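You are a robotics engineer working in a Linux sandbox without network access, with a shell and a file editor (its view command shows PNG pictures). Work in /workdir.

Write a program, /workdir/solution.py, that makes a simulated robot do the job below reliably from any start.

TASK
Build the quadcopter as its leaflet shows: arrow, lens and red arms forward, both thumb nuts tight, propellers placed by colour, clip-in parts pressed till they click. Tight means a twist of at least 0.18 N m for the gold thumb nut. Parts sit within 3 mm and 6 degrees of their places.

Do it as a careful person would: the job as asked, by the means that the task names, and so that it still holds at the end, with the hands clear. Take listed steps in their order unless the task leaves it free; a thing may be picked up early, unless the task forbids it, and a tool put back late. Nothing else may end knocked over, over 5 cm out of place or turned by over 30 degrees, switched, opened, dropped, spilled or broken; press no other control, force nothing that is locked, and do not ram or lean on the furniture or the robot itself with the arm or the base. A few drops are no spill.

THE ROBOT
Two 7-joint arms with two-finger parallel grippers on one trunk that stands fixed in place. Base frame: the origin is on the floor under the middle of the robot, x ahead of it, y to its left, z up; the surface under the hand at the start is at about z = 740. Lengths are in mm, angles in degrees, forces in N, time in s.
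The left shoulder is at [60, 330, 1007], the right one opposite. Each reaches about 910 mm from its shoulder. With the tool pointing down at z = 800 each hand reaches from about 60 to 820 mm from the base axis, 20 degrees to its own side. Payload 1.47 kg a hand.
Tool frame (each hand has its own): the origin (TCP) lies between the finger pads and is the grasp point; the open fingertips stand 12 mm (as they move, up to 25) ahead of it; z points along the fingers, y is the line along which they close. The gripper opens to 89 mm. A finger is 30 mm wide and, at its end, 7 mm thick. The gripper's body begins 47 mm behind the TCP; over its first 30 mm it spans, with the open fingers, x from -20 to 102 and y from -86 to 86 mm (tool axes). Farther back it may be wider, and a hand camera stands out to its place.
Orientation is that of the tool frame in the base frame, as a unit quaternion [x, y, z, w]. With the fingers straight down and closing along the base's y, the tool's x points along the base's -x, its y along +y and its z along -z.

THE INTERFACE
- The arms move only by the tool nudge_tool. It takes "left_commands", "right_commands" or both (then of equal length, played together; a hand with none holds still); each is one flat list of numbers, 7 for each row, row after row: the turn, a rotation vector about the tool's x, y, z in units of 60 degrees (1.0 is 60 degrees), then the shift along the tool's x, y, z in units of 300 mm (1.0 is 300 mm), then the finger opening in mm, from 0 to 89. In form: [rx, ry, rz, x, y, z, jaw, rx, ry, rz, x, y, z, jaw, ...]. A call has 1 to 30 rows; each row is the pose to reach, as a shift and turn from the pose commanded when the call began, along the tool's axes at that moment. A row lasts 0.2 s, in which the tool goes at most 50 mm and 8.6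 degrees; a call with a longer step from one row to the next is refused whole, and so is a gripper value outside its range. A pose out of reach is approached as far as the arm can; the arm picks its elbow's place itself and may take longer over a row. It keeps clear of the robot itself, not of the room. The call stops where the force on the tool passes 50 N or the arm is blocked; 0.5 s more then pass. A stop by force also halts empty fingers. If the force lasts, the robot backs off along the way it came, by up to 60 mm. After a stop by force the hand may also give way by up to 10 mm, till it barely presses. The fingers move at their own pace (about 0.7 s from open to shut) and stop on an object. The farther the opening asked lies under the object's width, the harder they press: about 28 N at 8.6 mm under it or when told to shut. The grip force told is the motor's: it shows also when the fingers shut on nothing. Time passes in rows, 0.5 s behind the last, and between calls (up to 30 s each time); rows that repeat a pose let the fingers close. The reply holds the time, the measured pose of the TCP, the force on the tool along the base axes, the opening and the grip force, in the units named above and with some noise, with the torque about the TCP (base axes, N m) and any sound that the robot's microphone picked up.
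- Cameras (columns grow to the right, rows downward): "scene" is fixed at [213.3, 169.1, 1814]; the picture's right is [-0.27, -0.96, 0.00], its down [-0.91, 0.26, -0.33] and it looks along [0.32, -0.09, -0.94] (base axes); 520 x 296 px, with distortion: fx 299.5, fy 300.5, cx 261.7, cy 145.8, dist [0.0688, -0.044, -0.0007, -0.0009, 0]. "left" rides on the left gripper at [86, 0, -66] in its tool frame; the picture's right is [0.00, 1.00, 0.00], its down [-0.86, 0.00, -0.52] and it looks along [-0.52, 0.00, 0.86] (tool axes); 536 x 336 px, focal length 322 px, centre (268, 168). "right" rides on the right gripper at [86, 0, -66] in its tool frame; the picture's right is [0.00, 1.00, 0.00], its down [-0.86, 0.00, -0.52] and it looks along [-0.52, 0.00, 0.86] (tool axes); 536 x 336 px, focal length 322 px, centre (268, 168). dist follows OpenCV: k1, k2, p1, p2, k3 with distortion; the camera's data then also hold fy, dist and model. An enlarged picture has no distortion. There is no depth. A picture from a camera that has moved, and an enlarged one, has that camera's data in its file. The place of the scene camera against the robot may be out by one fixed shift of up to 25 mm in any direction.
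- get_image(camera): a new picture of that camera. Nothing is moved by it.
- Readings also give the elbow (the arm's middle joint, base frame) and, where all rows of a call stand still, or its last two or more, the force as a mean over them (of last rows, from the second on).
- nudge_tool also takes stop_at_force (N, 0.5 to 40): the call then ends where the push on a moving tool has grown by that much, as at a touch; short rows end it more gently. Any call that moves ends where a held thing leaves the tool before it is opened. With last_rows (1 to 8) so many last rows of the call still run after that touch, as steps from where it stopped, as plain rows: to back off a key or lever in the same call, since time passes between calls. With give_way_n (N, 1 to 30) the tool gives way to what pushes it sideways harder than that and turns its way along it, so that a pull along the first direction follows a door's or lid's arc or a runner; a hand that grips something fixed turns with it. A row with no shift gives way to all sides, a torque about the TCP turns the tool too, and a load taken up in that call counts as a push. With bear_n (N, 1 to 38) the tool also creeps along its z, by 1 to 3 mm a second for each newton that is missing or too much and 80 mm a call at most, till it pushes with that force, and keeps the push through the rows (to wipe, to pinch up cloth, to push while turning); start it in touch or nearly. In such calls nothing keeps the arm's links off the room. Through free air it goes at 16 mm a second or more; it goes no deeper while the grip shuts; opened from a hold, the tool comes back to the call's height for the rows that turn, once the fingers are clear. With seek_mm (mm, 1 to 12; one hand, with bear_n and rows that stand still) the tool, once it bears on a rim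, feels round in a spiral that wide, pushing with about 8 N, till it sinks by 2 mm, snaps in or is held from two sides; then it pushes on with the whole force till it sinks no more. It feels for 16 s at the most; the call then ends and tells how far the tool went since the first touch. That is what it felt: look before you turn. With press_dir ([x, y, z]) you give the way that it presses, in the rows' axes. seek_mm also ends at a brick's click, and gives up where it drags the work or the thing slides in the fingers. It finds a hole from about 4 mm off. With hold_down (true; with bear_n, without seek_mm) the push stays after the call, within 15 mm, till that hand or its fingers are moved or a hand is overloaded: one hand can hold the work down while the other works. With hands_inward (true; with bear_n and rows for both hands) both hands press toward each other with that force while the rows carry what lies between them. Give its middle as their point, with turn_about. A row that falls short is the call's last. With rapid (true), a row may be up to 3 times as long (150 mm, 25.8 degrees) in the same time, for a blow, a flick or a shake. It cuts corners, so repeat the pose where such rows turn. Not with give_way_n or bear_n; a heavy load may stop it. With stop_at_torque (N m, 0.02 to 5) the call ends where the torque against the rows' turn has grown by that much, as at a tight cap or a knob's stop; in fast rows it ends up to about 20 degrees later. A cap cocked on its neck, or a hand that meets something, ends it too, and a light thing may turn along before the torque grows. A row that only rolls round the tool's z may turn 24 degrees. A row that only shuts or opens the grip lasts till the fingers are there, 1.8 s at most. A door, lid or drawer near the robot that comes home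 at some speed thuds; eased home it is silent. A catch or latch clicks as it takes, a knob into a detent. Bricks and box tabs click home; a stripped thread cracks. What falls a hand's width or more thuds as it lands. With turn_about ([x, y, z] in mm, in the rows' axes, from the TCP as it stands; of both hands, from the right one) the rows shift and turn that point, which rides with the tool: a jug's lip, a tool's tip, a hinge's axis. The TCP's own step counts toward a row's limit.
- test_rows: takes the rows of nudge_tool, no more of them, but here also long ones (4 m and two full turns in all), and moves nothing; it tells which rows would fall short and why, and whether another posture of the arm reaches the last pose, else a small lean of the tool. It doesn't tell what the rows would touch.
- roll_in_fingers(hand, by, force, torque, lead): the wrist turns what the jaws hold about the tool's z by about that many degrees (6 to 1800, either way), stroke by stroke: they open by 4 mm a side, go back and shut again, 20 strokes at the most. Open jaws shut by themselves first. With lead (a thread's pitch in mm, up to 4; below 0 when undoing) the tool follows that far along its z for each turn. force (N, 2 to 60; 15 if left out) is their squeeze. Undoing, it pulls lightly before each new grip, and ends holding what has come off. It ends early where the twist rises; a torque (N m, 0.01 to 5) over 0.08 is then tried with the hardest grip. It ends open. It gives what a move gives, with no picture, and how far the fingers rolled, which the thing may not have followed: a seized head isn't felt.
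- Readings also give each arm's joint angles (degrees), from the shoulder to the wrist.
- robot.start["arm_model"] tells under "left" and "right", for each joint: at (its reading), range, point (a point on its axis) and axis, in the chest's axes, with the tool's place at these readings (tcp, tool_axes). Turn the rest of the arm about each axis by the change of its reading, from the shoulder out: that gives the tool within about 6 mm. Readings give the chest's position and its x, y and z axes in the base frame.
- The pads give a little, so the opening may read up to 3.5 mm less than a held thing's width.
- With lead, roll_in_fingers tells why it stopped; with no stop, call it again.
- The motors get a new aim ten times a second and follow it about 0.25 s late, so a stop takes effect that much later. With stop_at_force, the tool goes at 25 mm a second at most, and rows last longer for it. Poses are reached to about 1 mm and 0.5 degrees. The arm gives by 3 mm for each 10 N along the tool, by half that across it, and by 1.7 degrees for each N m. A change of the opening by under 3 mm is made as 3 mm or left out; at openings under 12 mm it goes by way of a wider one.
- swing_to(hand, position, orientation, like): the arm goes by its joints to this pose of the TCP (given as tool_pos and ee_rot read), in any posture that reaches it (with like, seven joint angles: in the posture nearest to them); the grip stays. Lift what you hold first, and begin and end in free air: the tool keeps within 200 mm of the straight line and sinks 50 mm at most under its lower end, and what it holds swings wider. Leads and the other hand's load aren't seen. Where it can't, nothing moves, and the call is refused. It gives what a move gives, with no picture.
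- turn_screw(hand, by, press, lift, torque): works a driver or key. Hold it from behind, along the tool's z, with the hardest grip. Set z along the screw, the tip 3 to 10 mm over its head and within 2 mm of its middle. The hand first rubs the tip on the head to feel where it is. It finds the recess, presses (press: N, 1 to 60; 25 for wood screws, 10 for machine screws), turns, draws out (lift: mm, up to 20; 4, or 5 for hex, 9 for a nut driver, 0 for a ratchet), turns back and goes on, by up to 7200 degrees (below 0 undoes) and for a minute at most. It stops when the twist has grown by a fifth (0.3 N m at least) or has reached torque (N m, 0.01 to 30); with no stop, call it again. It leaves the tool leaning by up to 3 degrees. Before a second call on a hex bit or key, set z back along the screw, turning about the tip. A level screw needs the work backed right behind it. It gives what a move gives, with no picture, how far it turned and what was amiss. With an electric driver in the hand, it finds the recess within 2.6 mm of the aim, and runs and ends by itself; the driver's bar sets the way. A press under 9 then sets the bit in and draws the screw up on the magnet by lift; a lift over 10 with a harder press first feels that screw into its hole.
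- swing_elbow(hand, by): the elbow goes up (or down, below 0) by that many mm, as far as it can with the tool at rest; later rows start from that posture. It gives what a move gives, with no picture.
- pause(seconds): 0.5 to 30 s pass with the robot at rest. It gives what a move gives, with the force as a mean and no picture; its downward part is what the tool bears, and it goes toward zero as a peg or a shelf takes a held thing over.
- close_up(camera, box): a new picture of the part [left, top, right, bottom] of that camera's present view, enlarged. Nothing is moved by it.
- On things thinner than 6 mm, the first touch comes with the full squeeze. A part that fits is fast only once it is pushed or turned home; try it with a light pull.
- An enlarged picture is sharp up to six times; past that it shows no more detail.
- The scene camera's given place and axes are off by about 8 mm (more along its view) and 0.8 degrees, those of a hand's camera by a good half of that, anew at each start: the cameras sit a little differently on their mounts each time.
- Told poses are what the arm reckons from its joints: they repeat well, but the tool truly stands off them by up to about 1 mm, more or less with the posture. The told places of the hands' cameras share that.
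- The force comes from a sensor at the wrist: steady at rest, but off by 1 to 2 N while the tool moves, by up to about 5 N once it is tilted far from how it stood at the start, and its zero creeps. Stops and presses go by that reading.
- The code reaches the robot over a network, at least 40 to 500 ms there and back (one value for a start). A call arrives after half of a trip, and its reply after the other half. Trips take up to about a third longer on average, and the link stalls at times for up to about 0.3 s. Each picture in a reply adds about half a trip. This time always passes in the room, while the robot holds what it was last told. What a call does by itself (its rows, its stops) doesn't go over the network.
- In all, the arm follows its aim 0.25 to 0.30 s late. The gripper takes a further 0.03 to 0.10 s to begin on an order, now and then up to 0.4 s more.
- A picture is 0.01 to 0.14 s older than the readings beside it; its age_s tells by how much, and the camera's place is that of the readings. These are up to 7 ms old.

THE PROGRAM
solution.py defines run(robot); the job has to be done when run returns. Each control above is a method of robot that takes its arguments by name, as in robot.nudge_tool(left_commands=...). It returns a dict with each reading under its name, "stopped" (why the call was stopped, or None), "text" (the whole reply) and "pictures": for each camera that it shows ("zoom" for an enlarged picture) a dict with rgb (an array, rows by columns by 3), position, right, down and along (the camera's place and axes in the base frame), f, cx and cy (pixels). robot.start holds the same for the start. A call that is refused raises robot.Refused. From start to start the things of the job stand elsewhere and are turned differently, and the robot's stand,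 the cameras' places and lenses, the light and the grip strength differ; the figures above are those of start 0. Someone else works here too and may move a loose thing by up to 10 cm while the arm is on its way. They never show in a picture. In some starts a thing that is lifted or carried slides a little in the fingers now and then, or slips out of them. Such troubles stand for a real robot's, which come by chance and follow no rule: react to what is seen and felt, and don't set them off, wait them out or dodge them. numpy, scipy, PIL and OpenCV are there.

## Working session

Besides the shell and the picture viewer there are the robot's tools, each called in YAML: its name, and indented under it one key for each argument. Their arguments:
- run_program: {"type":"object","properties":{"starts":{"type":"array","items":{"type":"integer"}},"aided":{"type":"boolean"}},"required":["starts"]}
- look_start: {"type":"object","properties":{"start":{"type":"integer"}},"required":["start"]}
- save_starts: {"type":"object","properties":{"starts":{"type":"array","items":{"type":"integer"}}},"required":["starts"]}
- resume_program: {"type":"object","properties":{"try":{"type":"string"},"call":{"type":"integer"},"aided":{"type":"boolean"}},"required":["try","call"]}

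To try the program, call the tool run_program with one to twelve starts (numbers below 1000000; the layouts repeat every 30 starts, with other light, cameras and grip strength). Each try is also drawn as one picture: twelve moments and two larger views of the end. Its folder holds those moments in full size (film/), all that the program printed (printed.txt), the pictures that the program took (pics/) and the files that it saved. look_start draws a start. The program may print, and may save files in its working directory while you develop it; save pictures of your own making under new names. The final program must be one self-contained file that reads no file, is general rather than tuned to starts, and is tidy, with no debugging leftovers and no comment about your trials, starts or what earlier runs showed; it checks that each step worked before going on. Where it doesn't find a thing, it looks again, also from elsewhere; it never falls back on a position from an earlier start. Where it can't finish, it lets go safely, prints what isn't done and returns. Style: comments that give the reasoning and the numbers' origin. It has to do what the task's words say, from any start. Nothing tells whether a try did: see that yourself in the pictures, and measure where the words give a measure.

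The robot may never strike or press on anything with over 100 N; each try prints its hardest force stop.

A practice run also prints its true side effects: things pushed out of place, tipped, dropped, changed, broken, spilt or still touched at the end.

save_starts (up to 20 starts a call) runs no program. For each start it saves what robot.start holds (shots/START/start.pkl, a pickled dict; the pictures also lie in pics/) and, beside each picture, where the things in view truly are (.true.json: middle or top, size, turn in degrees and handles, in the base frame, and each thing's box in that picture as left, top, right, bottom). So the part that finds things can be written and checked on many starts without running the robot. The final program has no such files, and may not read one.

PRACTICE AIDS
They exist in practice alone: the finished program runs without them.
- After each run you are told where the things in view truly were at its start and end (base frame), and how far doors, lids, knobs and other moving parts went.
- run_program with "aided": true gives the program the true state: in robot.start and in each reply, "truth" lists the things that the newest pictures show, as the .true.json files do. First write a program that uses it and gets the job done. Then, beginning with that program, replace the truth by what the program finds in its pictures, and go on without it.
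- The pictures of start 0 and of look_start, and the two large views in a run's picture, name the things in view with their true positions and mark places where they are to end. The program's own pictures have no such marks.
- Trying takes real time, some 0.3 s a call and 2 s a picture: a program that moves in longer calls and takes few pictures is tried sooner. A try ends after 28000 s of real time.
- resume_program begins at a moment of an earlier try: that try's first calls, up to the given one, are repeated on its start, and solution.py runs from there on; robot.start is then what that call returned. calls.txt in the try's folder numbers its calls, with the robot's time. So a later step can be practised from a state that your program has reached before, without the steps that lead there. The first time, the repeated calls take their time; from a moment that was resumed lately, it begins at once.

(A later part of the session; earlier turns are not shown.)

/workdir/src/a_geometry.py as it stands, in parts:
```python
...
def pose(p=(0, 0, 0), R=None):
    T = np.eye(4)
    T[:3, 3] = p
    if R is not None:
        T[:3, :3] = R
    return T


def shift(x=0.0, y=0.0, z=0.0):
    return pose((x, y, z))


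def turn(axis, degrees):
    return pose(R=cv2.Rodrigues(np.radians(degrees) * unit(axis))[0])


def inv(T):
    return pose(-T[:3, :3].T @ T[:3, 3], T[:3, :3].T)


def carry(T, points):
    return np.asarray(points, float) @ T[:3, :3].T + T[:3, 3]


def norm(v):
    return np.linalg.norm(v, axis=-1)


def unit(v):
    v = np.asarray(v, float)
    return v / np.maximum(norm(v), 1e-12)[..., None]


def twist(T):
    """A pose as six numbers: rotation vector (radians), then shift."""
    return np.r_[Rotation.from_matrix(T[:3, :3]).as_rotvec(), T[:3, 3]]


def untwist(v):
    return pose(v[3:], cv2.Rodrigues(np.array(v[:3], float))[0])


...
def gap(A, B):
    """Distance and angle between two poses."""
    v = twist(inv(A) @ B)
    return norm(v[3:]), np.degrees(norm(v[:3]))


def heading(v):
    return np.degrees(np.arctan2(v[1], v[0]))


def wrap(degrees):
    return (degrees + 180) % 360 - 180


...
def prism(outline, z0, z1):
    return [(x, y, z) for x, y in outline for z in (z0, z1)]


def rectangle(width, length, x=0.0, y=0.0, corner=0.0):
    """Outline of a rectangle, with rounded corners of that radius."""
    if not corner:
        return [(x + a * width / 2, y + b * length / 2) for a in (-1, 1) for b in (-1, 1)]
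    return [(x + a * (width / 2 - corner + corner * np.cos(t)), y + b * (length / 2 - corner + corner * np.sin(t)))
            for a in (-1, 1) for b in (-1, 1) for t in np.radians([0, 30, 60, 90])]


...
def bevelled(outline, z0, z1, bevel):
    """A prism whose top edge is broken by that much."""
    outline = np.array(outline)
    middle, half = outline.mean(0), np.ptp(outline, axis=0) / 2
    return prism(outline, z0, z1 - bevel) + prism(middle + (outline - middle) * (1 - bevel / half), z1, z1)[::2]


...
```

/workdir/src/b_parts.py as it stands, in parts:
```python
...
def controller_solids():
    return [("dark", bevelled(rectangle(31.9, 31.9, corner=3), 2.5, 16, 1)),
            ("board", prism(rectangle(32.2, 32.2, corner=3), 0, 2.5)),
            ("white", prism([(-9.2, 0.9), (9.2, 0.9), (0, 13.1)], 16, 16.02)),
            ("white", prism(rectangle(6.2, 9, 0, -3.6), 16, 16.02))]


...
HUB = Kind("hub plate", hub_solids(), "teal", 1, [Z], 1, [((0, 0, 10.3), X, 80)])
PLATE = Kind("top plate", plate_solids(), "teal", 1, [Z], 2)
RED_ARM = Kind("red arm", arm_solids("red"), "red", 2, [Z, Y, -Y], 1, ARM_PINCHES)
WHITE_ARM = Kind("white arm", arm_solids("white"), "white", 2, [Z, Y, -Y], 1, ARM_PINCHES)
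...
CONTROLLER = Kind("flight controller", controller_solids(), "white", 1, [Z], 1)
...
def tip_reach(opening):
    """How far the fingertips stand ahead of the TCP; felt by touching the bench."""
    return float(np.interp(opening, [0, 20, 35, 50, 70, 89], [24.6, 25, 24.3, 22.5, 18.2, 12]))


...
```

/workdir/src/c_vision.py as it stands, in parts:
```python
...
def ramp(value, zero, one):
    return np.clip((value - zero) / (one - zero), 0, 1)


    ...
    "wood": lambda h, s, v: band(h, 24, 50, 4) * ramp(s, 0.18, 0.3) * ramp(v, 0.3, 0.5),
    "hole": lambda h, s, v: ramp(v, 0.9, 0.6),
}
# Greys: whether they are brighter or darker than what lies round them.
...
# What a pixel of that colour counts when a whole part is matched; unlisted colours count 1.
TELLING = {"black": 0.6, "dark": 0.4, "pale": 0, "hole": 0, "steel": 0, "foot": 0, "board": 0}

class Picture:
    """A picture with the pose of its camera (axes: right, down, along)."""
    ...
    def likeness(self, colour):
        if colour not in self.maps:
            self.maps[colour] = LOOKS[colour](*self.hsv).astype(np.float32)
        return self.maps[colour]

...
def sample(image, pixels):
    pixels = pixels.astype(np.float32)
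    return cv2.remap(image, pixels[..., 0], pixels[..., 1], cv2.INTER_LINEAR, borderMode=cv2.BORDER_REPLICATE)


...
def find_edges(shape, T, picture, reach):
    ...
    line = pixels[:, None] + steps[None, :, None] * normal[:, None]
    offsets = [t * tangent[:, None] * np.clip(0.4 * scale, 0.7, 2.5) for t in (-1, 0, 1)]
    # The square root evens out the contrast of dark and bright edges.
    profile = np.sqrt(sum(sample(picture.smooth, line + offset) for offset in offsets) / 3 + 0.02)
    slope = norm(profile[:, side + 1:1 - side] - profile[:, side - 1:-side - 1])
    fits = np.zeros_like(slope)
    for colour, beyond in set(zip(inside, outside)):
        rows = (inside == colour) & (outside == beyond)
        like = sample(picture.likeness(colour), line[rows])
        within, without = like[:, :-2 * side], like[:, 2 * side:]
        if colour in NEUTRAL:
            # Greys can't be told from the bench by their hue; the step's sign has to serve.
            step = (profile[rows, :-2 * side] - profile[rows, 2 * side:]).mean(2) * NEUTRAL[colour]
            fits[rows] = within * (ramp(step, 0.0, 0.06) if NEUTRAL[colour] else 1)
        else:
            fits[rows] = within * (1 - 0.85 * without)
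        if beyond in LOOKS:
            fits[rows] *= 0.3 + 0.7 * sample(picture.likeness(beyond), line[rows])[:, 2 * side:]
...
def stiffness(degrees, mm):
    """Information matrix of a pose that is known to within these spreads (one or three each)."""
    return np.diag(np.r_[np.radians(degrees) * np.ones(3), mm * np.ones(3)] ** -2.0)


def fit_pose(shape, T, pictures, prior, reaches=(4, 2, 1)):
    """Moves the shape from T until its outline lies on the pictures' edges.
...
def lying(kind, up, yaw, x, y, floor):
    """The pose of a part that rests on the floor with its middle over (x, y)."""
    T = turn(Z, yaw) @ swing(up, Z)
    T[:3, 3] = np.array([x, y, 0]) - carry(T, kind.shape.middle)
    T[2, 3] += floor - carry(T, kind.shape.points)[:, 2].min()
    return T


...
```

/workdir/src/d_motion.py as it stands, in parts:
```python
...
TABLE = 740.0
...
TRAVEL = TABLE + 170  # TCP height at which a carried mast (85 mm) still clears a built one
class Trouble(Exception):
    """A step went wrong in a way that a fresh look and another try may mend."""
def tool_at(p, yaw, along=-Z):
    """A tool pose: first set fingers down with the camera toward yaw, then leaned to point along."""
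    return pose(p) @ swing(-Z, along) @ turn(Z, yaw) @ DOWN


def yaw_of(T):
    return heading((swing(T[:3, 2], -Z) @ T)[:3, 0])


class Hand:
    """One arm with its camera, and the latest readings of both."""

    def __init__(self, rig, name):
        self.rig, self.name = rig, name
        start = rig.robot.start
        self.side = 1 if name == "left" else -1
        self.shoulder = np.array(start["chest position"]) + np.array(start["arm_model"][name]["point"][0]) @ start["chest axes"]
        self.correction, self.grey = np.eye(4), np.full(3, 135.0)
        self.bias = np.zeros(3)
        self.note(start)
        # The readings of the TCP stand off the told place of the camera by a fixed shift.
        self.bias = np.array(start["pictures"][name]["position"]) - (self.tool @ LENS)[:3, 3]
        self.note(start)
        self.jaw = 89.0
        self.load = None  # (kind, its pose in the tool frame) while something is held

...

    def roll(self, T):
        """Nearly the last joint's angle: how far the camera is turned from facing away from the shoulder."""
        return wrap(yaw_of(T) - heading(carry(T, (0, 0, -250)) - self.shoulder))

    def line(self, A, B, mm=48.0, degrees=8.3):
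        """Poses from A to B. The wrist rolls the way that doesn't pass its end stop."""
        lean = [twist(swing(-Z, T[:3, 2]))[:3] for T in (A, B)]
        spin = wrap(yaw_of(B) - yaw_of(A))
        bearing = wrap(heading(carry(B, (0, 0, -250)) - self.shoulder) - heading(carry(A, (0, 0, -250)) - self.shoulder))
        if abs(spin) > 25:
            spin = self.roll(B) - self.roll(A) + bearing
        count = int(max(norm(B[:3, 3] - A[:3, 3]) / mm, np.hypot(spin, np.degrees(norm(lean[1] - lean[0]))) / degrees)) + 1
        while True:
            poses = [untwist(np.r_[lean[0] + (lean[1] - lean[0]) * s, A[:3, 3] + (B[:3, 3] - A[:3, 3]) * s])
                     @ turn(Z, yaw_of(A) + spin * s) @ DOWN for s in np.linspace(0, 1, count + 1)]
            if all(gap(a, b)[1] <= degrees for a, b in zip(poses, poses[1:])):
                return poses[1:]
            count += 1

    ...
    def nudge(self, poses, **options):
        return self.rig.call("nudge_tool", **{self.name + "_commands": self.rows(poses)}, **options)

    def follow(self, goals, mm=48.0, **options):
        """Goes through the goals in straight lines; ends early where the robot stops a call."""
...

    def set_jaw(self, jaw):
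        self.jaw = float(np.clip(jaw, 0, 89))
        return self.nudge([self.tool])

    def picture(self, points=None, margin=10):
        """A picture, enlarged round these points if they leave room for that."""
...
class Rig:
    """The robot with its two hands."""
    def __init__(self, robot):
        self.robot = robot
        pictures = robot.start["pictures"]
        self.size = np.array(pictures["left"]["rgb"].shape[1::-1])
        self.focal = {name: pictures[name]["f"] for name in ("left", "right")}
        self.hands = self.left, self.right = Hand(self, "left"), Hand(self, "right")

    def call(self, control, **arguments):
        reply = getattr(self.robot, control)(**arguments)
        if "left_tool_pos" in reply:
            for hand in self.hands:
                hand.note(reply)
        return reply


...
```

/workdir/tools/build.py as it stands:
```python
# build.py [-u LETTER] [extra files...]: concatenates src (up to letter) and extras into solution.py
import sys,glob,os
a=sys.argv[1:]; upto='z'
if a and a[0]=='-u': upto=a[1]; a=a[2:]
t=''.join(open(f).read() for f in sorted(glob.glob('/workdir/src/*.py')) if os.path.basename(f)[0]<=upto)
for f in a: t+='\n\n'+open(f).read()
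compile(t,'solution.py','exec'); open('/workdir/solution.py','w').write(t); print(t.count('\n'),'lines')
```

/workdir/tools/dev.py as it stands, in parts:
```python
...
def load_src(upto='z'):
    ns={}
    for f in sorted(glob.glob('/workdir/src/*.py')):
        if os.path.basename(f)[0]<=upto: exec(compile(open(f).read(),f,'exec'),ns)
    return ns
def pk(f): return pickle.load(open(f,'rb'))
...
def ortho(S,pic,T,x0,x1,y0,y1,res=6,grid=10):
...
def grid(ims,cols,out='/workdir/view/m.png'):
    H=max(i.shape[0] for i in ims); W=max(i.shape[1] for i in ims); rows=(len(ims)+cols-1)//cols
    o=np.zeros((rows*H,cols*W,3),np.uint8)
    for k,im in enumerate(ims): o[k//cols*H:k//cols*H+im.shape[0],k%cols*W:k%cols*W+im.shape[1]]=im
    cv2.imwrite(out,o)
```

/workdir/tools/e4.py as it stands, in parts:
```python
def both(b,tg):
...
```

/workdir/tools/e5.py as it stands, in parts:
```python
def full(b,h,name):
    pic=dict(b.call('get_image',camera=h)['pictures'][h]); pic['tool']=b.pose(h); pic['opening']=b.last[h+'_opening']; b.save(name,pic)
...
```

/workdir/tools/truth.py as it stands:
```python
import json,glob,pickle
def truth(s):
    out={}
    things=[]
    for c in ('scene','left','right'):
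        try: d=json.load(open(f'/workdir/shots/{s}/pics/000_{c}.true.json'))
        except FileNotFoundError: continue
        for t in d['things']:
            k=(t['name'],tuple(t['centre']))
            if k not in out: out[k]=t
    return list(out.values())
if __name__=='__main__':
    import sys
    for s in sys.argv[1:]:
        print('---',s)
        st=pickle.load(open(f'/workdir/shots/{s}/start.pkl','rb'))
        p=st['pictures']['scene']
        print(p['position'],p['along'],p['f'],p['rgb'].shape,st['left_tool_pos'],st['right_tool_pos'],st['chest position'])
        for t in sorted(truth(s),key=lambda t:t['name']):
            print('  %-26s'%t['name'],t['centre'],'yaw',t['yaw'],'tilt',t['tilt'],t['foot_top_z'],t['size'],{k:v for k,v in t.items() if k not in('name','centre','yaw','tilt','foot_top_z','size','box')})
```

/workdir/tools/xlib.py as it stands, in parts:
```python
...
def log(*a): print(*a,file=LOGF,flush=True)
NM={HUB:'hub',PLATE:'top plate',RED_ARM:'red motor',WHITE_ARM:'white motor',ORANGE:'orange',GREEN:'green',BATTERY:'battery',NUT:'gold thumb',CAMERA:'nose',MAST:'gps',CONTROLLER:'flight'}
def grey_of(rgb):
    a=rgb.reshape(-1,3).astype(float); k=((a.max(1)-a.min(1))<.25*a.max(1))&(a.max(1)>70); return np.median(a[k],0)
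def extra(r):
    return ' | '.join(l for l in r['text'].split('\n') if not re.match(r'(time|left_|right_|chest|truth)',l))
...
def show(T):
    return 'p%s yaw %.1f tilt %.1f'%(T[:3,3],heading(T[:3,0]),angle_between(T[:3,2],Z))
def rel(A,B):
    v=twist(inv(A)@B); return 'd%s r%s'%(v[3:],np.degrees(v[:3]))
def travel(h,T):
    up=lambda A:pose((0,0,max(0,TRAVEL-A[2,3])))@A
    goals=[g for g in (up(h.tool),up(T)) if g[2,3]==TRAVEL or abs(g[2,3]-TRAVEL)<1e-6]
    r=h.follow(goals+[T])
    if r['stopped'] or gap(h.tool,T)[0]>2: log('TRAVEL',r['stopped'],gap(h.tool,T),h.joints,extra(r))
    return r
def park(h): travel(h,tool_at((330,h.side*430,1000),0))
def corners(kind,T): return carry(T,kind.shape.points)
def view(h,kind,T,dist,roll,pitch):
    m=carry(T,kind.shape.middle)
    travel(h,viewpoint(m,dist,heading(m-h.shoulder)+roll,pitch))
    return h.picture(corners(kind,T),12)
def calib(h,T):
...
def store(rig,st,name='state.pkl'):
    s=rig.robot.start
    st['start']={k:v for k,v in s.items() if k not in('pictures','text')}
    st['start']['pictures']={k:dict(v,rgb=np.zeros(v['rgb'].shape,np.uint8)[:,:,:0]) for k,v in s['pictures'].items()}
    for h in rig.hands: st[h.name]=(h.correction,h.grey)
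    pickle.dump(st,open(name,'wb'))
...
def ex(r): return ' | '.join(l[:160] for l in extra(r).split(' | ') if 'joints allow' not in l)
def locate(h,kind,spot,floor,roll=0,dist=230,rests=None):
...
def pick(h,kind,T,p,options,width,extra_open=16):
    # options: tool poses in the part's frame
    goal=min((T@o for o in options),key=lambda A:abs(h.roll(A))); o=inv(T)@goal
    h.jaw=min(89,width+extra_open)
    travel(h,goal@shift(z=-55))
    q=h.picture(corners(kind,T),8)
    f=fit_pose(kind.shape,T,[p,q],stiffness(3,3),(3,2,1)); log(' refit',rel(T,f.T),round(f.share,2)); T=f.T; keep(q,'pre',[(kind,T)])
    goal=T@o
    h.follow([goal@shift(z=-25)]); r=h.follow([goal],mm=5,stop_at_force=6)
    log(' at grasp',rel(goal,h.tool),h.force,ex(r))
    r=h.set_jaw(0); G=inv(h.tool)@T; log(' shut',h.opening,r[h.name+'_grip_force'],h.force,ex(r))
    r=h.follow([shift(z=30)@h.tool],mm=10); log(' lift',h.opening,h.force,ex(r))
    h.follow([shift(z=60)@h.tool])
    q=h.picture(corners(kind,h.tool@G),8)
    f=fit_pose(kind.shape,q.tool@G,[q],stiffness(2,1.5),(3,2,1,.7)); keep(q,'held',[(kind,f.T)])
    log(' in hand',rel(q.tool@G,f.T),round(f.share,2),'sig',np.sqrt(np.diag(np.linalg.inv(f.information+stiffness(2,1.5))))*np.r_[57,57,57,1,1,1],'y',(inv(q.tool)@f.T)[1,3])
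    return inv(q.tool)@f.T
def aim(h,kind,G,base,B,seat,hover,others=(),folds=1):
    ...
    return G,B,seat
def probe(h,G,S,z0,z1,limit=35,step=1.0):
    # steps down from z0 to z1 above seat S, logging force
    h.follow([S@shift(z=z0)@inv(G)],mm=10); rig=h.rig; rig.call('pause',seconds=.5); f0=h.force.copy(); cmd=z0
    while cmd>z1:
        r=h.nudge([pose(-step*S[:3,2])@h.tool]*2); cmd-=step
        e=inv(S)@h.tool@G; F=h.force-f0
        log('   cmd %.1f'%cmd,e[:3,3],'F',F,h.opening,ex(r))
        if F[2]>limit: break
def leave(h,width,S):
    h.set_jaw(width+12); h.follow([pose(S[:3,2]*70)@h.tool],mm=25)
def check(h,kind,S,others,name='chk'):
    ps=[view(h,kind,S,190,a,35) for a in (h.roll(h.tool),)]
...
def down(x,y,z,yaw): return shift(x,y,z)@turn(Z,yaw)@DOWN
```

View /workdir/view/m.png

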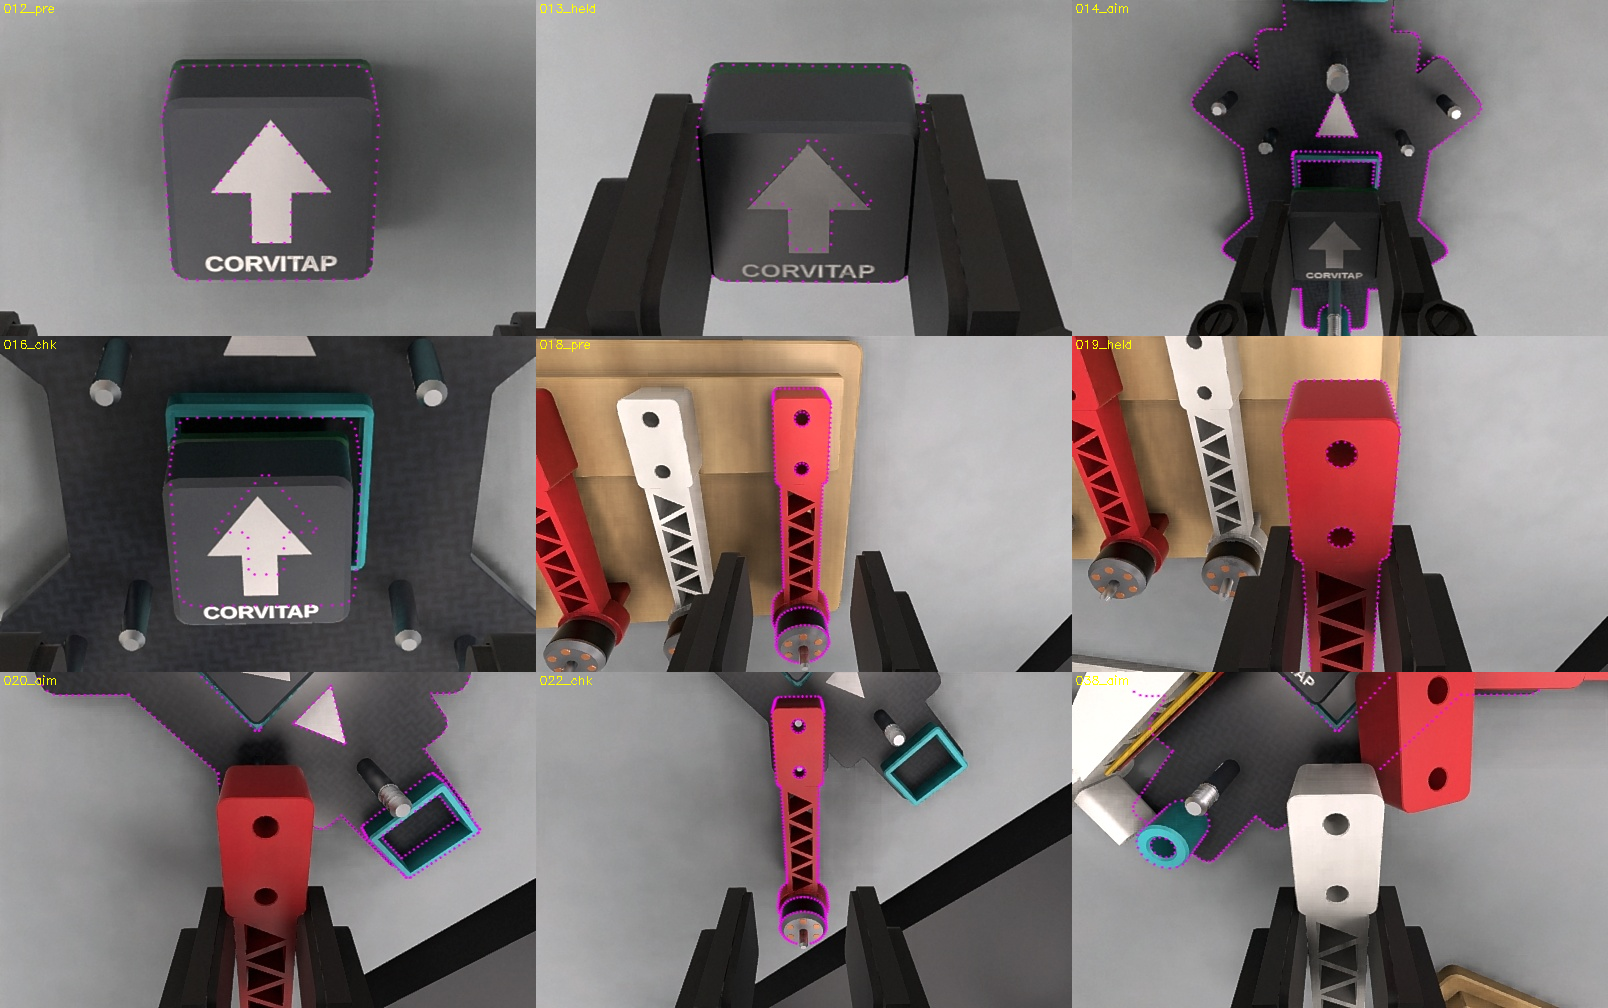

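```bash
cd /workdir/tools; python3 - <<'EOF'
from truth import truth
ab={'quadcopter hub plate':'H','red motor arm':'r','white motor arm':'w','top plate':'T','orange push-on propeller':'o','green push-on propeller':'g','flight controller':'F','gold thumb nut':'n','clip-in battery':'B','nose camera':'C','gps mast':'M'}
for s in (4,9,10,13,14,17,19,21,23,24,25,28):
    t=[t for t in truth(s) if t['name'] in ab]
    print(s,' '.join('%s(%d,%d%s)'%(ab[x['name']],x['centre'][0],x['centre'][1],' t%d'%x['tilt'] if x['tilt'] and ab[x['name']]!='M' else '') for x in t))
EOF
```

```text
4 H(650,13) r(389,340 t9) r(585,317) w(530,327) w(640,306) T(488,104) o(417,-355) g(645,-360) o(695,-361) g(595,-359) F(526,-22) n(745,-273) n(775,-448) B(870,-339 t10) C(719,-130) M(618,-178)
9 H(642,201) r(399,495 t5) r(624,430) w(568,430) w(680,430) T(762,430) o(507,-175) g(594,-119) o(657,-175) g(557,-175) F(405,-226) n(712,-177) n(737,-337) B(665,-333) C(382,20) M(664,32)
10 H(507,75) r(336,196 t5) r(624,380) w(568,380) w(704,448 t1) T(837,433 t9) o(447,-155) g(616,-130 t10) o(657,-225) g(557,-225) F(625,-382) n(712,-227) n(696,-268) B(842,-220 t7) C(507,-50) M(826,-383)
13 H(604,101) r(329,284 t5) r(635,391) w(573,442 t7) w(616,225 t5) T(776,444 t10) o(491,-118 t14) g(607,-225) o(657,-225) g(557,-225) F(365,101) n(712,-227) n(754,-290) B(712,-396) C(798,-384) M(863,-258)
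14 H(674,154) r(418,243 t5) r(684,405) w(628,409) w(740,401) T(873,413 t13) o(518,-201) g(618,-199) o(668,-198) g(568,-200) F(771,-376) n(742,-145) n(807,-278) B(528,-25) C(655,-43) M(702,-407)
17 H(628,201) r(467,491) r(584,445) w(604,315 t5) w(650,435) T(794,481 t13) o(436,-120) g(607,-175) o(657,-175) g(557,-175) F(485,-242) n(705,-141) n(712,-235) B(479,12) C(621,87) M(667,-355)
19 H(381,27) r(378,383 t9) r(571,304) w(515,309) w(637,248 t4) T(768,271 t11) o(471,-355) g(571,-361) o(621,-364) g(521,-358) F(540,-84) n(867,-323) n(686,-395) B(663,-74) C(720,-179) M(861,-414)
21 H(449,-106) r(558,304 t9) r(735,312) w(680,301) w(790,323) T(710,26) o(487,-334) g(657,-325) o(707,-325) g(592,-253) F(539,-391) n(783,-378) n(786,-452) B(793,-138) C(723,-488) M(710,-144)
23 H(561,144) r(359,269 t5) r(663,395) w(586,362 t5) w(719,396) T(867,462 t12) o(507,-225) g(607,-225) o(657,-225) g(557,-225) F(575,-86) n(712,-227) n(752,-389) B(712,17) C(645,-347) M(750,-68)
24 H(522,15) r(525,175 t5) r(601,336) w(545,335) w(657,336) T(802,402 t10) o(532,-322) g(631,-312) o(681,-308) g(582,-317) F(725,-49) n(699,-158) n(727,-332) B(406,-155) C(678,54) M(572,-135)
25 H(489,-97) r(490,274 t9) r(651,248) w(595,253) w(707,243) T(863,300 t10) o(450,-438 t8) g(623,-385) o(657,-375) g(557,-375) F(706,-129) n(702,-411) n(657,-538) B(675,-30) C(877,-336) M(878,-513)
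28 H(484,-53) r(540,233 t14) r(671,265) w(583,76 t5) w(727,269) T(887,286 t9) o(548,-358) g(607,-375) o(657,-375) g(574,-223) F(609,-563) n(712,-218) n(712,-435) B(682,-80) C(835,-415) M(783,-550)
```

```bash
cd /workdir; python3 - <<'EOF'
import re
p='src/d_motion.py'; t=open(p).read()
t=t.replace('''class Hand:
    """One arm with its camera, and the latest readings of both."""
''','''class Linkage:
    """An arm's joints, for telling beforehand which poses it reaches and in what posture."""

    def __init__(self, model, chest):
        self.at, self.range = np.array(model["at"]), np.array(model["range"])
        self.points, self.axes = carry(chest, model["point"]), unit(model["axis"]) @ chest[:3, :3].T
        self.tool = chest @ pose(model["tcp"], Rotation.from_matrix(np.array(model["tool_axes"]).T).as_matrix())
        self.shoulder, self.sense = self.points[0], np.sign(self.axes[0, 2])

    def forward(self, joints):
        """The tool's pose, and its turn and shift for a radian of each joint."""
        R, p, axes, points = np.eye(3), np.zeros(3), [], []
        for angle, point, axis in zip(np.radians(joints - self.at), self.points, self.axes):
            axes.append(R @ axis)
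            points.append(R @ point + p)
            R = R @ cv2.Rodrigues(axis * angle)[0]
            p = points[-1] - R @ point
        T = pose(p, R) @ self.tool
        return T, np.hstack([axes, np.cross(axes, T[:3, 3] - np.array(points))]).T

    def roll(self, T):
        """Nearly the last joint's angle: how far the camera is turned from facing away from the shoulder."""
        return wrap(yaw_of(T) - self.bearing(T))

    def bearing(self, T):
        return heading(carry(T, (0, 0, -250)) - self.shoulder)

    def posture(self, T):
        """Joint angles that reach T with the elbow up and some room to spare, or None."""
        wrist = carry(T, (0, 0, -250)) - self.shoulder
        if norm(wrist) > 725:  # upper arm, forearm and the wrist's offset, all in line
            return None
        wish = np.array([self.sense * self.bearing(T), 20, 0, 100, 0, 80, -self.sense * self.roll(T)])
        freedom = np.array([3, 10, 1, 10, 2, 10, 10.0])  # the third and fifth joints are to stay near 0
        joints, scale = wish.copy(), np.r_[np.full(3, 200.0), np.ones(3)]
        for step in range(25):
            now, J = self.forward(joints)
            miss = scale * np.r_[twist(T @ inv(now))[:3], T[:3, 3] - now[:3, 3]]
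            if norm(miss) < 0.5:
                spare = np.minimum(joints - self.range[:, 0], self.range[:, 1] - joints).min()
                # The arm is straight when the fourth joint is at about 23 degrees.
                return joints if spare > 6 and joints[3] > 30 else None
            J = scale[:, None] * J * freedom
            back = np.radians(wish - joints) / freedom * (0.3 if step < 8 else 0)
            move = np.degrees(freedom * (back + J.T @ np.linalg.solve(J @ J.T + 400 * np.eye(6), miss - J @ back)))
            joints += move * min(1, 30 / np.abs(move).max())
        return None


class Hand:
    """One arm with its camera, and the latest readings of both."""
''')
t=t.replace('''        self.shoulder = np.array(start["chest position"]) + np.array(start["arm_model"][name]["point"][0]) @ start["chest axes"]
''','''        self.arm = Linkage(start["arm_model"][name], pose(start["chest position"], np.array(start["chest axes"]).T))
        self.shoulder, self.roll = self.arm.shoulder, self.arm.roll
''')
t=t.replace('''    def roll(self, T):
        """Nearly the last joint's angle: how far the camera is turned from facing away from the shoulder."""
        return wrap(yaw_of(T) - heading(carry(T, (0, 0, -250)) - self.shoulder))

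    def line''','''    def line''')
t=t.replace('''        bearing = wrap(heading(carry(B, (0, 0, -250)) - self.shoulder) - heading(carry(A, (0, 0, -250)) - self.shoulder))
        if abs(spin) > 25:
            spin = self.roll(B) - self.roll(A) + bearing
''','''        if abs(spin) > 25:
            spin = self.roll(B) - self.roll(A) + wrap(self.arm.bearing(B) - self.arm.bearing(A))
''')
t=t.replace('''    def set_jaw(self''','''    def swing_to(self, T, joints):
        quaternion = Rotation.from_matrix(T[:3, :3]).as_quat()
        return self.rig.call("swing_to", hand=self.name, position=(T[:3, 3] - self.bias).tolist(),
                             orientation=quaternion.tolist(), like=joints.tolist())

    def set_jaw(self''')
open(p,'w').write(t)

p='src/b_parts.py'; t=open(p).read()
t=t.replace('''    return [("dark", bevelled(rectangle(31.9, 31.9, corner=3), 2.5, 16, 1)),
            ("board", prism(rectangle(32.2, 32.2, corner=3), 0, 2.5)),
''','''    return [("dark", bevelled(rectangle(32, 32, corner=3), 0, 16, 1)),
''')
open(p,'w').write(t)
p='src/c_vision.py'; t=open(p).read()
t=t.replace('''    "hole": lambda h, s, v: ramp(v, 0.9, 0.6),
}''','''    "hole": lambda h, s, v: ramp(v, 1.2, 0.7),
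    "shaded white": lambda h, s, v: ramp(s, 0.35, 0.2) * ramp(v, 0.25, 0.45),
}''')
t=t.replace('''        like = sample(picture.likeness(colour), line[rows])
''','''        # White on black stays the brighter of the two even in the shadow of the hand.
        look = "shaded white" if colour == "white" and beyond in ("black", "dark") else colour
        like = sample(picture.likeness(look), line[rows])
''').replace(', "board": 0}','}')
open(p,'w').write(t)

p='tools/xlib.py'; t=open(p).read()
a=t.index('def travel'); b=t.index('def park')
t=t[:a]+'''def travel(h,T):
    up=lambda A:pose((0,0,max(0,TRAVEL-A[2,3])))@A
    if h.tool[2,3]<TRAVEL-30: h.follow([up(h.tool)])
    G=T if T[2,3]>TRAVEL-60 else up(T)
    q=h.arm.posture(G)
    if q is None: raise Trouble('no posture '+show(G))
    t0=h.rig.time; j0=h.joints
    r=h.swing_to(G,q); log('   swing %.1fs'%(h.rig.time-t0),'dq',np.abs(q-j0).max().round(),'off',(h.joints-q).round(),np.round(gap(h.tool,G),1),ex(r))
    if G is not T or h.opening<h.jaw-1 or (h.opening>h.jaw+1 and h.jaw>1): r=h.follow([T])
    if r['stopped'] or gap(h.tool,T)[0]>3: raise Trouble(str(('TRAVEL',r['stopped'],gap(h.tool,T),h.joints,extra(r))))
    return r
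'''+t[b:]
t=t.replace("def park(h): travel(h,tool_at((330,h.side*430,1000),0))","def park(h): travel(h,tool_at((380,h.side*520,980),h.side*30))")
open(p,'w').write(t)
p='src/d_motion.py'; t=open(p).read()
t=t.replace('''        if "left_tool_pos" in reply:
''','''        if "left_tool_pos" in reply:
            self.time = reply["time"]
''').replace('''        self.robot = robot
''','''        self.robot, self.time = robot, 0.0
''')
open(p,'w').write(t)
EOF
cd tools; cat > t2.py <<'EOF'
from dev import *
S=load_src('d'); globals().update({k:v for k,v in S.items() if k[:2]!='__'})
import time
class R: start=pk('/workdir/shots/1/start.pkl')
rig=Rig(R)
for h in rig.hands:
    print(rel if 0 else '',gap(h.arm.forward(h.joints)[0],h.tool))
    t0=time.time()
    for x in (250,300,400,600,740,770,790):
        print(x,h.arm.posture(tool_at((x,h.side*330,780),0)))
    print(time.time()-t0)
h=rig.right
for tilt in (15,30,45,60,75,90):
    al=carry(turn(Y,-tilt),-Z)
    ok=[x for x in range(250,1100,10) if h.arm.posture(tool_at((x,-330,780),0,al)) is not None]
    print(tilt,ok[0],ok[-1],len(ok),(ok[-1]-ok[0])//10+1,h.arm.posture(tool_at((500,-330,780),0,al)))
print(h.arm.forward(np.array([-11.6,25.2,46.4,87.4,-26.2,80.2,122.2]))[0])
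for j4 in (0,10,20,25,30,40): print(j4,norm(carry(h.arm.forward(np.array([0,40,0,j4,0,90,0.]))[0],(0,0,-250))-h.shoulder))
EOF
python3 t2.py
```

```text
 (np.float64(0.9529664494801187), np.float64(0.13238495847262968))
250 None
300 [  0.01 -21.39   0.   174.98   0.01  26.43   0.01]
400 [  0.01  -1.5    0.   155.67   0.    25.83   0.  ]
600 [  0.    28.26   0.   111.92   0.    39.82   0.  ]
740 [ 0.   54.63 -0.   65.86 -0.   59.51  0.  ]
770 [ 0.   64.75 -0.   47.46 -0.   67.79  0.  ]
790 None
0.00664973258972168
 (np.float64(1.3004890453270956), np.float64(0.026940592104045306))
250 None
300 [ -0.03 -21.39  -0.   174.95  -0.    26.44  -0.03]
400 [ -0.03  -1.49  -0.   155.65  -0.    25.84  -0.02]
600 [ -0.02  28.26  -0.   111.91  -0.    39.82  -0.01]
740 [-0.02 54.63 -0.   65.86 -0.   59.5  -0.01]
770 [-0.01 64.74 -0.   47.47 -0.   67.77 -0.01]
790 None
0.006146430969238281
15 370 840 48 48 [ -0.02   9.83  -0.   148.04   0.01   7.14  -0.03]
30 410 890 49 49 [ -0.04  13.04   0.   157.38  -0.04 -20.42   0.  ]
45 420 920 51 51 [ -0.03  25.18  -0.01 161.12  -0.03 -51.29  -0.01]
60 460 930 48 48 [ -0.03  43.02  -0.01 157.94  -0.03 -80.96  -0.01]
75 590 920 34 34 None
90 690 870 19 19 None
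[[   0.11   -0.99    0.01  579.93]
 [  -0.98   -0.11   -0.15 -125.78]
 [   0.15    0.     -0.99  991.1 ]
 [   0.      0.      0.      1.  ]]
0 712.1214603890922
10 720.6720200593609
20 723.9142972124114
25 723.534639062369
30 721.8212442379871
40 714.4103168222655
```

```bash
cd /workdir; python3 - <<'EOF'
p='tools/xlib.py'; t=open(p).read()
a=t.index('def probe'); b=t.index('def leave')
t=t[:a]+'''def probe(h,G,S,z0,z1,limit=35,step=1.0):
    # steps down from z0 to z1 above seat S, logging force
    h.follow([S@shift(z=z0+3)@inv(G)],mm=10); rig=h.rig; rig.call('pause',seconds=.5); f0=h.force.copy()
    r=h.follow([S@shift(z=z1)@inv(G)],mm=3,stop_at_force=3); out=[]
    for k in range(40):
        e=inv(S)@h.tool@G; F=h.force-f0; x=ex(r) if k else ''
        out.append('z%.1f F%.0f'%(e[2,3],F[2])+(' <'+x+'>' if x else ''))
        if F[2]>limit or e[2,3]<z1: break
        r=h.nudge([pose(-step*S[:3,2])@h.tool]*2)
    log('   probe',', '.join(out),'| end',e[:3,3],F,h.opening)
'''+t[b:]
t=t.replace("h.follow([goal@shift(z=-25)]); r=h.follow([goal],mm=5,stop_at_force=6)","h.follow([goal@shift(z=-22)]); r=h.follow([goal],mm=5,stop_at_force=6)")
t=t.replace("    r=h.set_jaw(0); G=inv","    r=h.set_jaw(0); G=inv")
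t=t.replace("h.jaw=min(89,width+extra_open)\n","h.jaw=min(89,width+extra_open)\n")
t=t.replace("    h.follow([shift(z=60)@h.tool])\n","    h.follow([shift(z=70)@h.tool])\n")
open(p,'w').write(t)
EOF
cat > tools/x3.py <<'EOF'
def run(robot):
    rig=Rig(robot); L,R=rig.hands
    tr=robot.start['truth']; st={}
    for h in rig.hands: h.grey=grey_of(robot.start['pictures'][h.name]['rgb'])
    t=[t for t in tr if 'hub' in t['name']][0]
    H=lying(HUB,Z,t['yaw'],*t['centre'][:2],TABLE)
    park(R); calib(L,H); park(L); H=calib(R,H)
    get=lambda k:[t for t in tr if NM[k] in t['name']]
    best=min((H@down(0,0,3+tip_reach(80),a) for a in (90,-90)),key=lambda A:abs(R.roll(A)))
    travel(R,shift(z=40)@best); R.follow([best],mm=15,stop_at_force=8); r=R.set_jaw(0); log('hub grip',R.opening,R.force,ex(r))
    G=inv(R.tool)@H
    goal=min((shift(370,10,TABLE)@turn(Z,a)@inv(G) for a in (90,-90)),key=lambda A:abs(R.roll(A)))
    travel(R,shift(z=10)@goal); r=R.follow([shift(z=-3)@goal],mm=2,stop_at_force=4); log('down',rel(goal,R.tool),R.force,ex(r))
    R.set_jaw(89); H=R.tool@G
    p=view(R,HUB,H,240,0,20); f=fit_pose(HUB.shape,H,[p],stiffness(3,4)); log('hub',show(f.T),rel(H,f.T),f.share); H=f.T
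    T,p=locate(R,CONTROLLER,get(CONTROLLER)[0]['centre'],TABLE)
    G=pick(R,CONTROLLER,T,p,[down(0,0,7+tip_reach(32),a) for a in (0,90,180,270)],32)
    G,H,seat=aim(R,CONTROLLER,G,HUB,H,shift(z=12),25)
    probe(R,G,H@seat,9,-3,30); leave(R,32,H@seat); check(R,CONTROLLER,H@seat,[(HUB.shape,H)])
    park(R); others=[(CONTROLLER,shift(z=12))]
    for kind,t,a in [(RED_ARM,t,a) for t,a in zip(get(RED_ARM),(45,135))]+[(WHITE_ARM,t,a) for t,a in zip(get(WHITE_ARM),(225,315))]:
        T,p=locate(L,kind,t['centre'],TABLE+8,rests=[Z])
        G=pick(L,kind,T,p,[down(-16,0,21+tip_reach(18),b) for b in (0,180)],18)
        G,H,seat=aim(L,kind,G,HUB,H,turn(Z,a)@shift(100),30,others)
        probe(L,G,H@seat,19,-3,8,2); leave(L,18,H@seat); check(L,kind,H@seat,[(HUB.shape,H)])
        others.append((kind,seat))
    st.update(hub=H,others=[(k.name,s) for k,s in others],truth=tr); store(rig,st)
    T,p=locate(L,PLATE,get(PLATE)[0]['centre'],TABLE+10,roll=0)
    G=pick(L,PLATE,T,p,[down(0,0,4.5+tip_reach(41),a) for a in (90,270)],41)
    G,H,seat=aim(L,PLATE,G,HUB,H,shift(z=34),24,others,2)
    probe(L,G,H@seat,16,-3,12,2); leave(L,41,H@seat); check(L,PLATE,H@seat,[(HUB.shape,H)])
    others.append((PLATE,seat))
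    st.update(hub=H,others=[(k.name,s) for k,s in others],truth=tr); store(rig,st)
EOF
python3 tools/build.py tools/xlib.py tools/x3.py
```

```text
995 lines
```

run_program:
  starts: [24]
  aided: true

```text
start 24: the program crashed; ended at 63 s after 40 calls; force stops 0; side effects: none; picture: runs/011_start24/film.png
truly, at the start (base frame, mm): quadcopter hub plate middle [522.0, 15.0, 764.0], turned 114.0 degrees; red motor arm middle [525.0, 175.0, 766.0], turned 148.0 degrees; red motor arm middle [601.0, 336.0, 779.0], turned 91.0 degrees; white motor arm middle [545.0, 335.0, 779.0], turned 91.0 degrees; white motor arm middle [657.0, 336.0, 779.0], turned 91.0 degrees; top plate middle [802.0, 402.0, 758.0], turned -4.0 degrees; orange push-on propeller middle [532.0, -322.0, 761.0], turned 5.0 degrees; green push-on propeller middle [631.0, -312.0, 761.0], turned 5.0 degrees; orange push-on propeller middle [681.0, -308.0, 761.0], turned 5.0 degrees; green push-on propeller middle [582.0, -317.0, 761.0], turned 5.0 degrees; flight controller middle [725.0, -49.0, 748.0], turned 34.0 degrees; gold thumb nut middle [699.0, -158.0, 751.0], turned 119.0 degrees; gold thumb nut middle [727.0, -332.0, 759.0], turned -45.0 degrees; clip-in battery middle [406.0, -155.0, 753.0], turned 20.0 degrees; nose camera middle [678.0, 54.0, 755.0], turned -51.0 degrees; gps mast middle [572.0, -135.0, 762.0], turned -5.0 degrees
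truly, at the end (base frame, mm): quadcopter hub plate middle [366.0, 11.0, 764.0], turned 89.0 degrees; red motor arm middle [525.0, 175.0, 766.0], turned 148.0 degrees; red motor arm middle [601.0, 336.0, 779.0], turned 91.0 degrees; white motor arm middle [545.0, 335.0, 779.0], turned 91.0 degrees; white motor arm middle [657.0, 336.0, 779.0], turned 91.0 degrees; top plate middle [802.0, 402.0, 758.0], turned -4.0 degrees; orange push-on propeller middle [532.0, -322.0, 761.0], turned 5.0 degrees; green push-on propeller middle [631.0, -312.0, 761.0], turned 5.0 degrees; orange push-on propeller middle [681.0, -308.0, 761.0], turned 5.0 degrees; green push-on propeller middle [582.0, -317.0, 761.0], turned 5.0 degrees; flight controller middle [725.0, -49.0, 748.0], turned 34.0 degrees; gold thumb nut middle [699.0, -158.0, 751.0], turned 119.0 degrees; gold thumb nut middle [727.0, -332.0, 759.0], turned -45.0 degrees; clip-in battery middle [406.0, -155.0, 753.0], turned 20.0 degrees; nose camera middle [678.0, 54.0, 755.0], turned -51.0 degrees; gps mast middle [572.0, -135.0, 762.0], turned -5.0 degrees
Traceback (most recent call last):
  File "solution.py", line 979, in run
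    G=pick(R,CONTROLLER,T,p,[down(0,0,7+tip_reach(32),a) for a in (0,90,180,270)],32)
  File "solution.py", line 916, in pick
    travel(h,goal@shift(z=-55))
    ~~~~~~^^^^^^^^^^^^^^^^^^^^^
  File "solution.py", line 867, in travel
    if q is None: raise Trouble('no posture '+show(G))
                  ^^^^^^^^^^^^^^^^^^^^^^^^^^^^^^^^^^^^
<run_path>.Trouble: no posture p[725.56 -50.62 910.  ] yaw 34.0 tilt 179.3
```

```bash
cd /workdir; d=$(ls -d runs/*_start24 | tail -1); grep -v '^    d\|roll' $d/log.txt | cut -c1-330 | awk '/swing/{n++; if(n%4) next} {print}'
```

```text
   swing 2.3s dq 73.0 off [ 3. -0. -3.  0.  1. -0. -1.] [0.2 0.2] 
calib left d[2.07 3.33 2.75] r[-0.2   0.02 -0.29] p[524.3   15.01 739.15] yaw 114.0 tilt 0.0 5 0.5532332238601883
   swing 3.2s dq 111.0 off [-0.  0.  0. -0. -0. -0. -0.] [0.3 0.3] 
   swing 3.1s dq 57.0 off [-1.  0.  2. -0. -1.  0.  1.] [0.8 0.1] 
calib right d[ 2.48  0.96 -6.88] r[-0.32 -0.18  0.13] p[525.07  14.41 738.77] yaw 114.3 tilt 0.0 5 0.8099472964038068
hub grip 80.1 [-0.1 -0.2  0.4] 
down d[-0.86  0.09  1.34] r[-0.05  0.03  0.26] [-0.4 -0.1 -0.1] stopped in row 7 (right hand): the force on the tool changed by as much as was asked; the commanded pose now lies on the row's line, as far along as the tool go
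hub p[369.82   9.58 738.75] yaw 89.9 tilt 0.1 d[-0.31 -0.68  0.09] r[-0.05 -0.16  0.13] 0.7302739243688272
   swing 2.6s dq 59.0 off [ 0.  0. -0. -0.  0. -0. -0.] [0.8 0.2] 
```

```bash
cd /workdir/tools; python3 - <<'EOF'
from truth import truth
import collections
seen=collections.defaultdict(list)
for s in range(40):
    for t in truth(s):
        seen[t['name']].append((s,t))
for k,v in seen.items():
    if len(v)<39: print(k,len(v),v[0][0],v[0][1]['size'],v[0][1]['centre'],v[0][1]['yaw'],v[0][1]['foot_top_z'])
EOF
cat > g7.py <<'EOF'
from dev import *
S=load_src('c'); globals().update({k:v for k,v in S.items() if k[:2]!='__'})
cal,_=pk('/workdir/view/cal2.pkl'); G={'L':(136,139,131),'R':(150,146,138)}
ims=[]
for h,n,T in (('L','left',shift(640,424,748)@turn(Z,0)),('R','right',shift(655,-270,748)@turn(Z,-8))):
    for k in (0,1):
        p=Picture(pk(f'/workdir/runs/007_start0/sv_{n}{k}.pkl'),cal[h],G[h])
        ims.append(ortho(S,p,T,-200,200,-90,90,2,20))
grid(ims,2)
EOF
python3 g7.py
```

```text
(no output)
```

View /workdir/view/m.png

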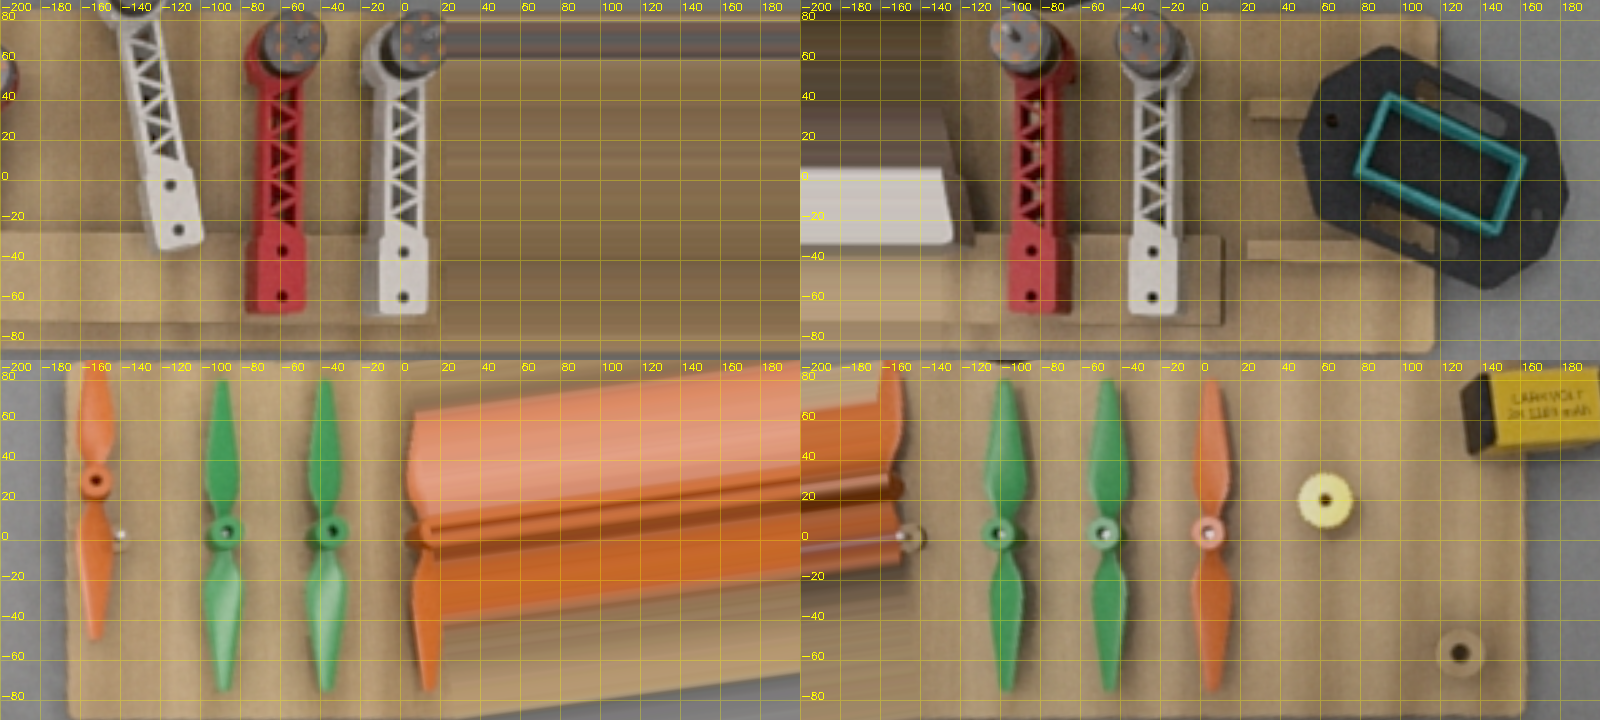

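```bash
cd /workdir/tools; cat >> dev.py <<'EOF'
def kept(S,f):
    d=pk(f); C=d['told']
    p=S['Picture'](dict(f=d['f'],cx=d['centre'][0],cy=d['centre'][1],position=C[:3,3],right=C[:3,0],down=C[:3,1],along=C[:3,2],rgb=d['rgb']),np.eye(4),(135,135,135))
    p.camera=d['camera']; p.blockers=[(S['Shape'](s),T) for s,T in d['blockers']]; p.items=d['items']; return p
EOF
cat > g7.py <<'EOF'
from dev import *
S=load_src('c'); globals().update({k:v for k,v in S.items() if k[:2]!='__'})
cal={'L':untwist(np.r_[np.radians([-0.15,0.6,0.31]),-0.03,0.29,14.09]),'R':untwist(np.r_[np.radians([-0.1,0.09,-0.18]),1.7,2.4,1.9])}; G={'L':(120,125,122),'R':(116,122,120)}
ims=[]
for h,n,T in (('L','left',shift(574,189,747.5)@turn(Z,16)),('R','right',shift(647,-375,747.5)@turn(Z,0))):
    for k in (0,1):
        p=Picture(pk(f'/workdir/runs/007_start1/sv_{n}{k}.pkl'),cal[h],G[h])
        ims.append(ortho(S,p,T,*((-190,40) if k==0 else (-40,190)),-100,100,3.2,10)); print(carry(inv(T),p.camera[:3,3]))
grid(ims,2)
EOF
python3 g7.py
```

```text
[-90.1  171.53 429.51]
[198.05  88.81 429.61]
[-208.99   42.49  441.1 ]
[ 90.31  41.49 441.4 ]
```

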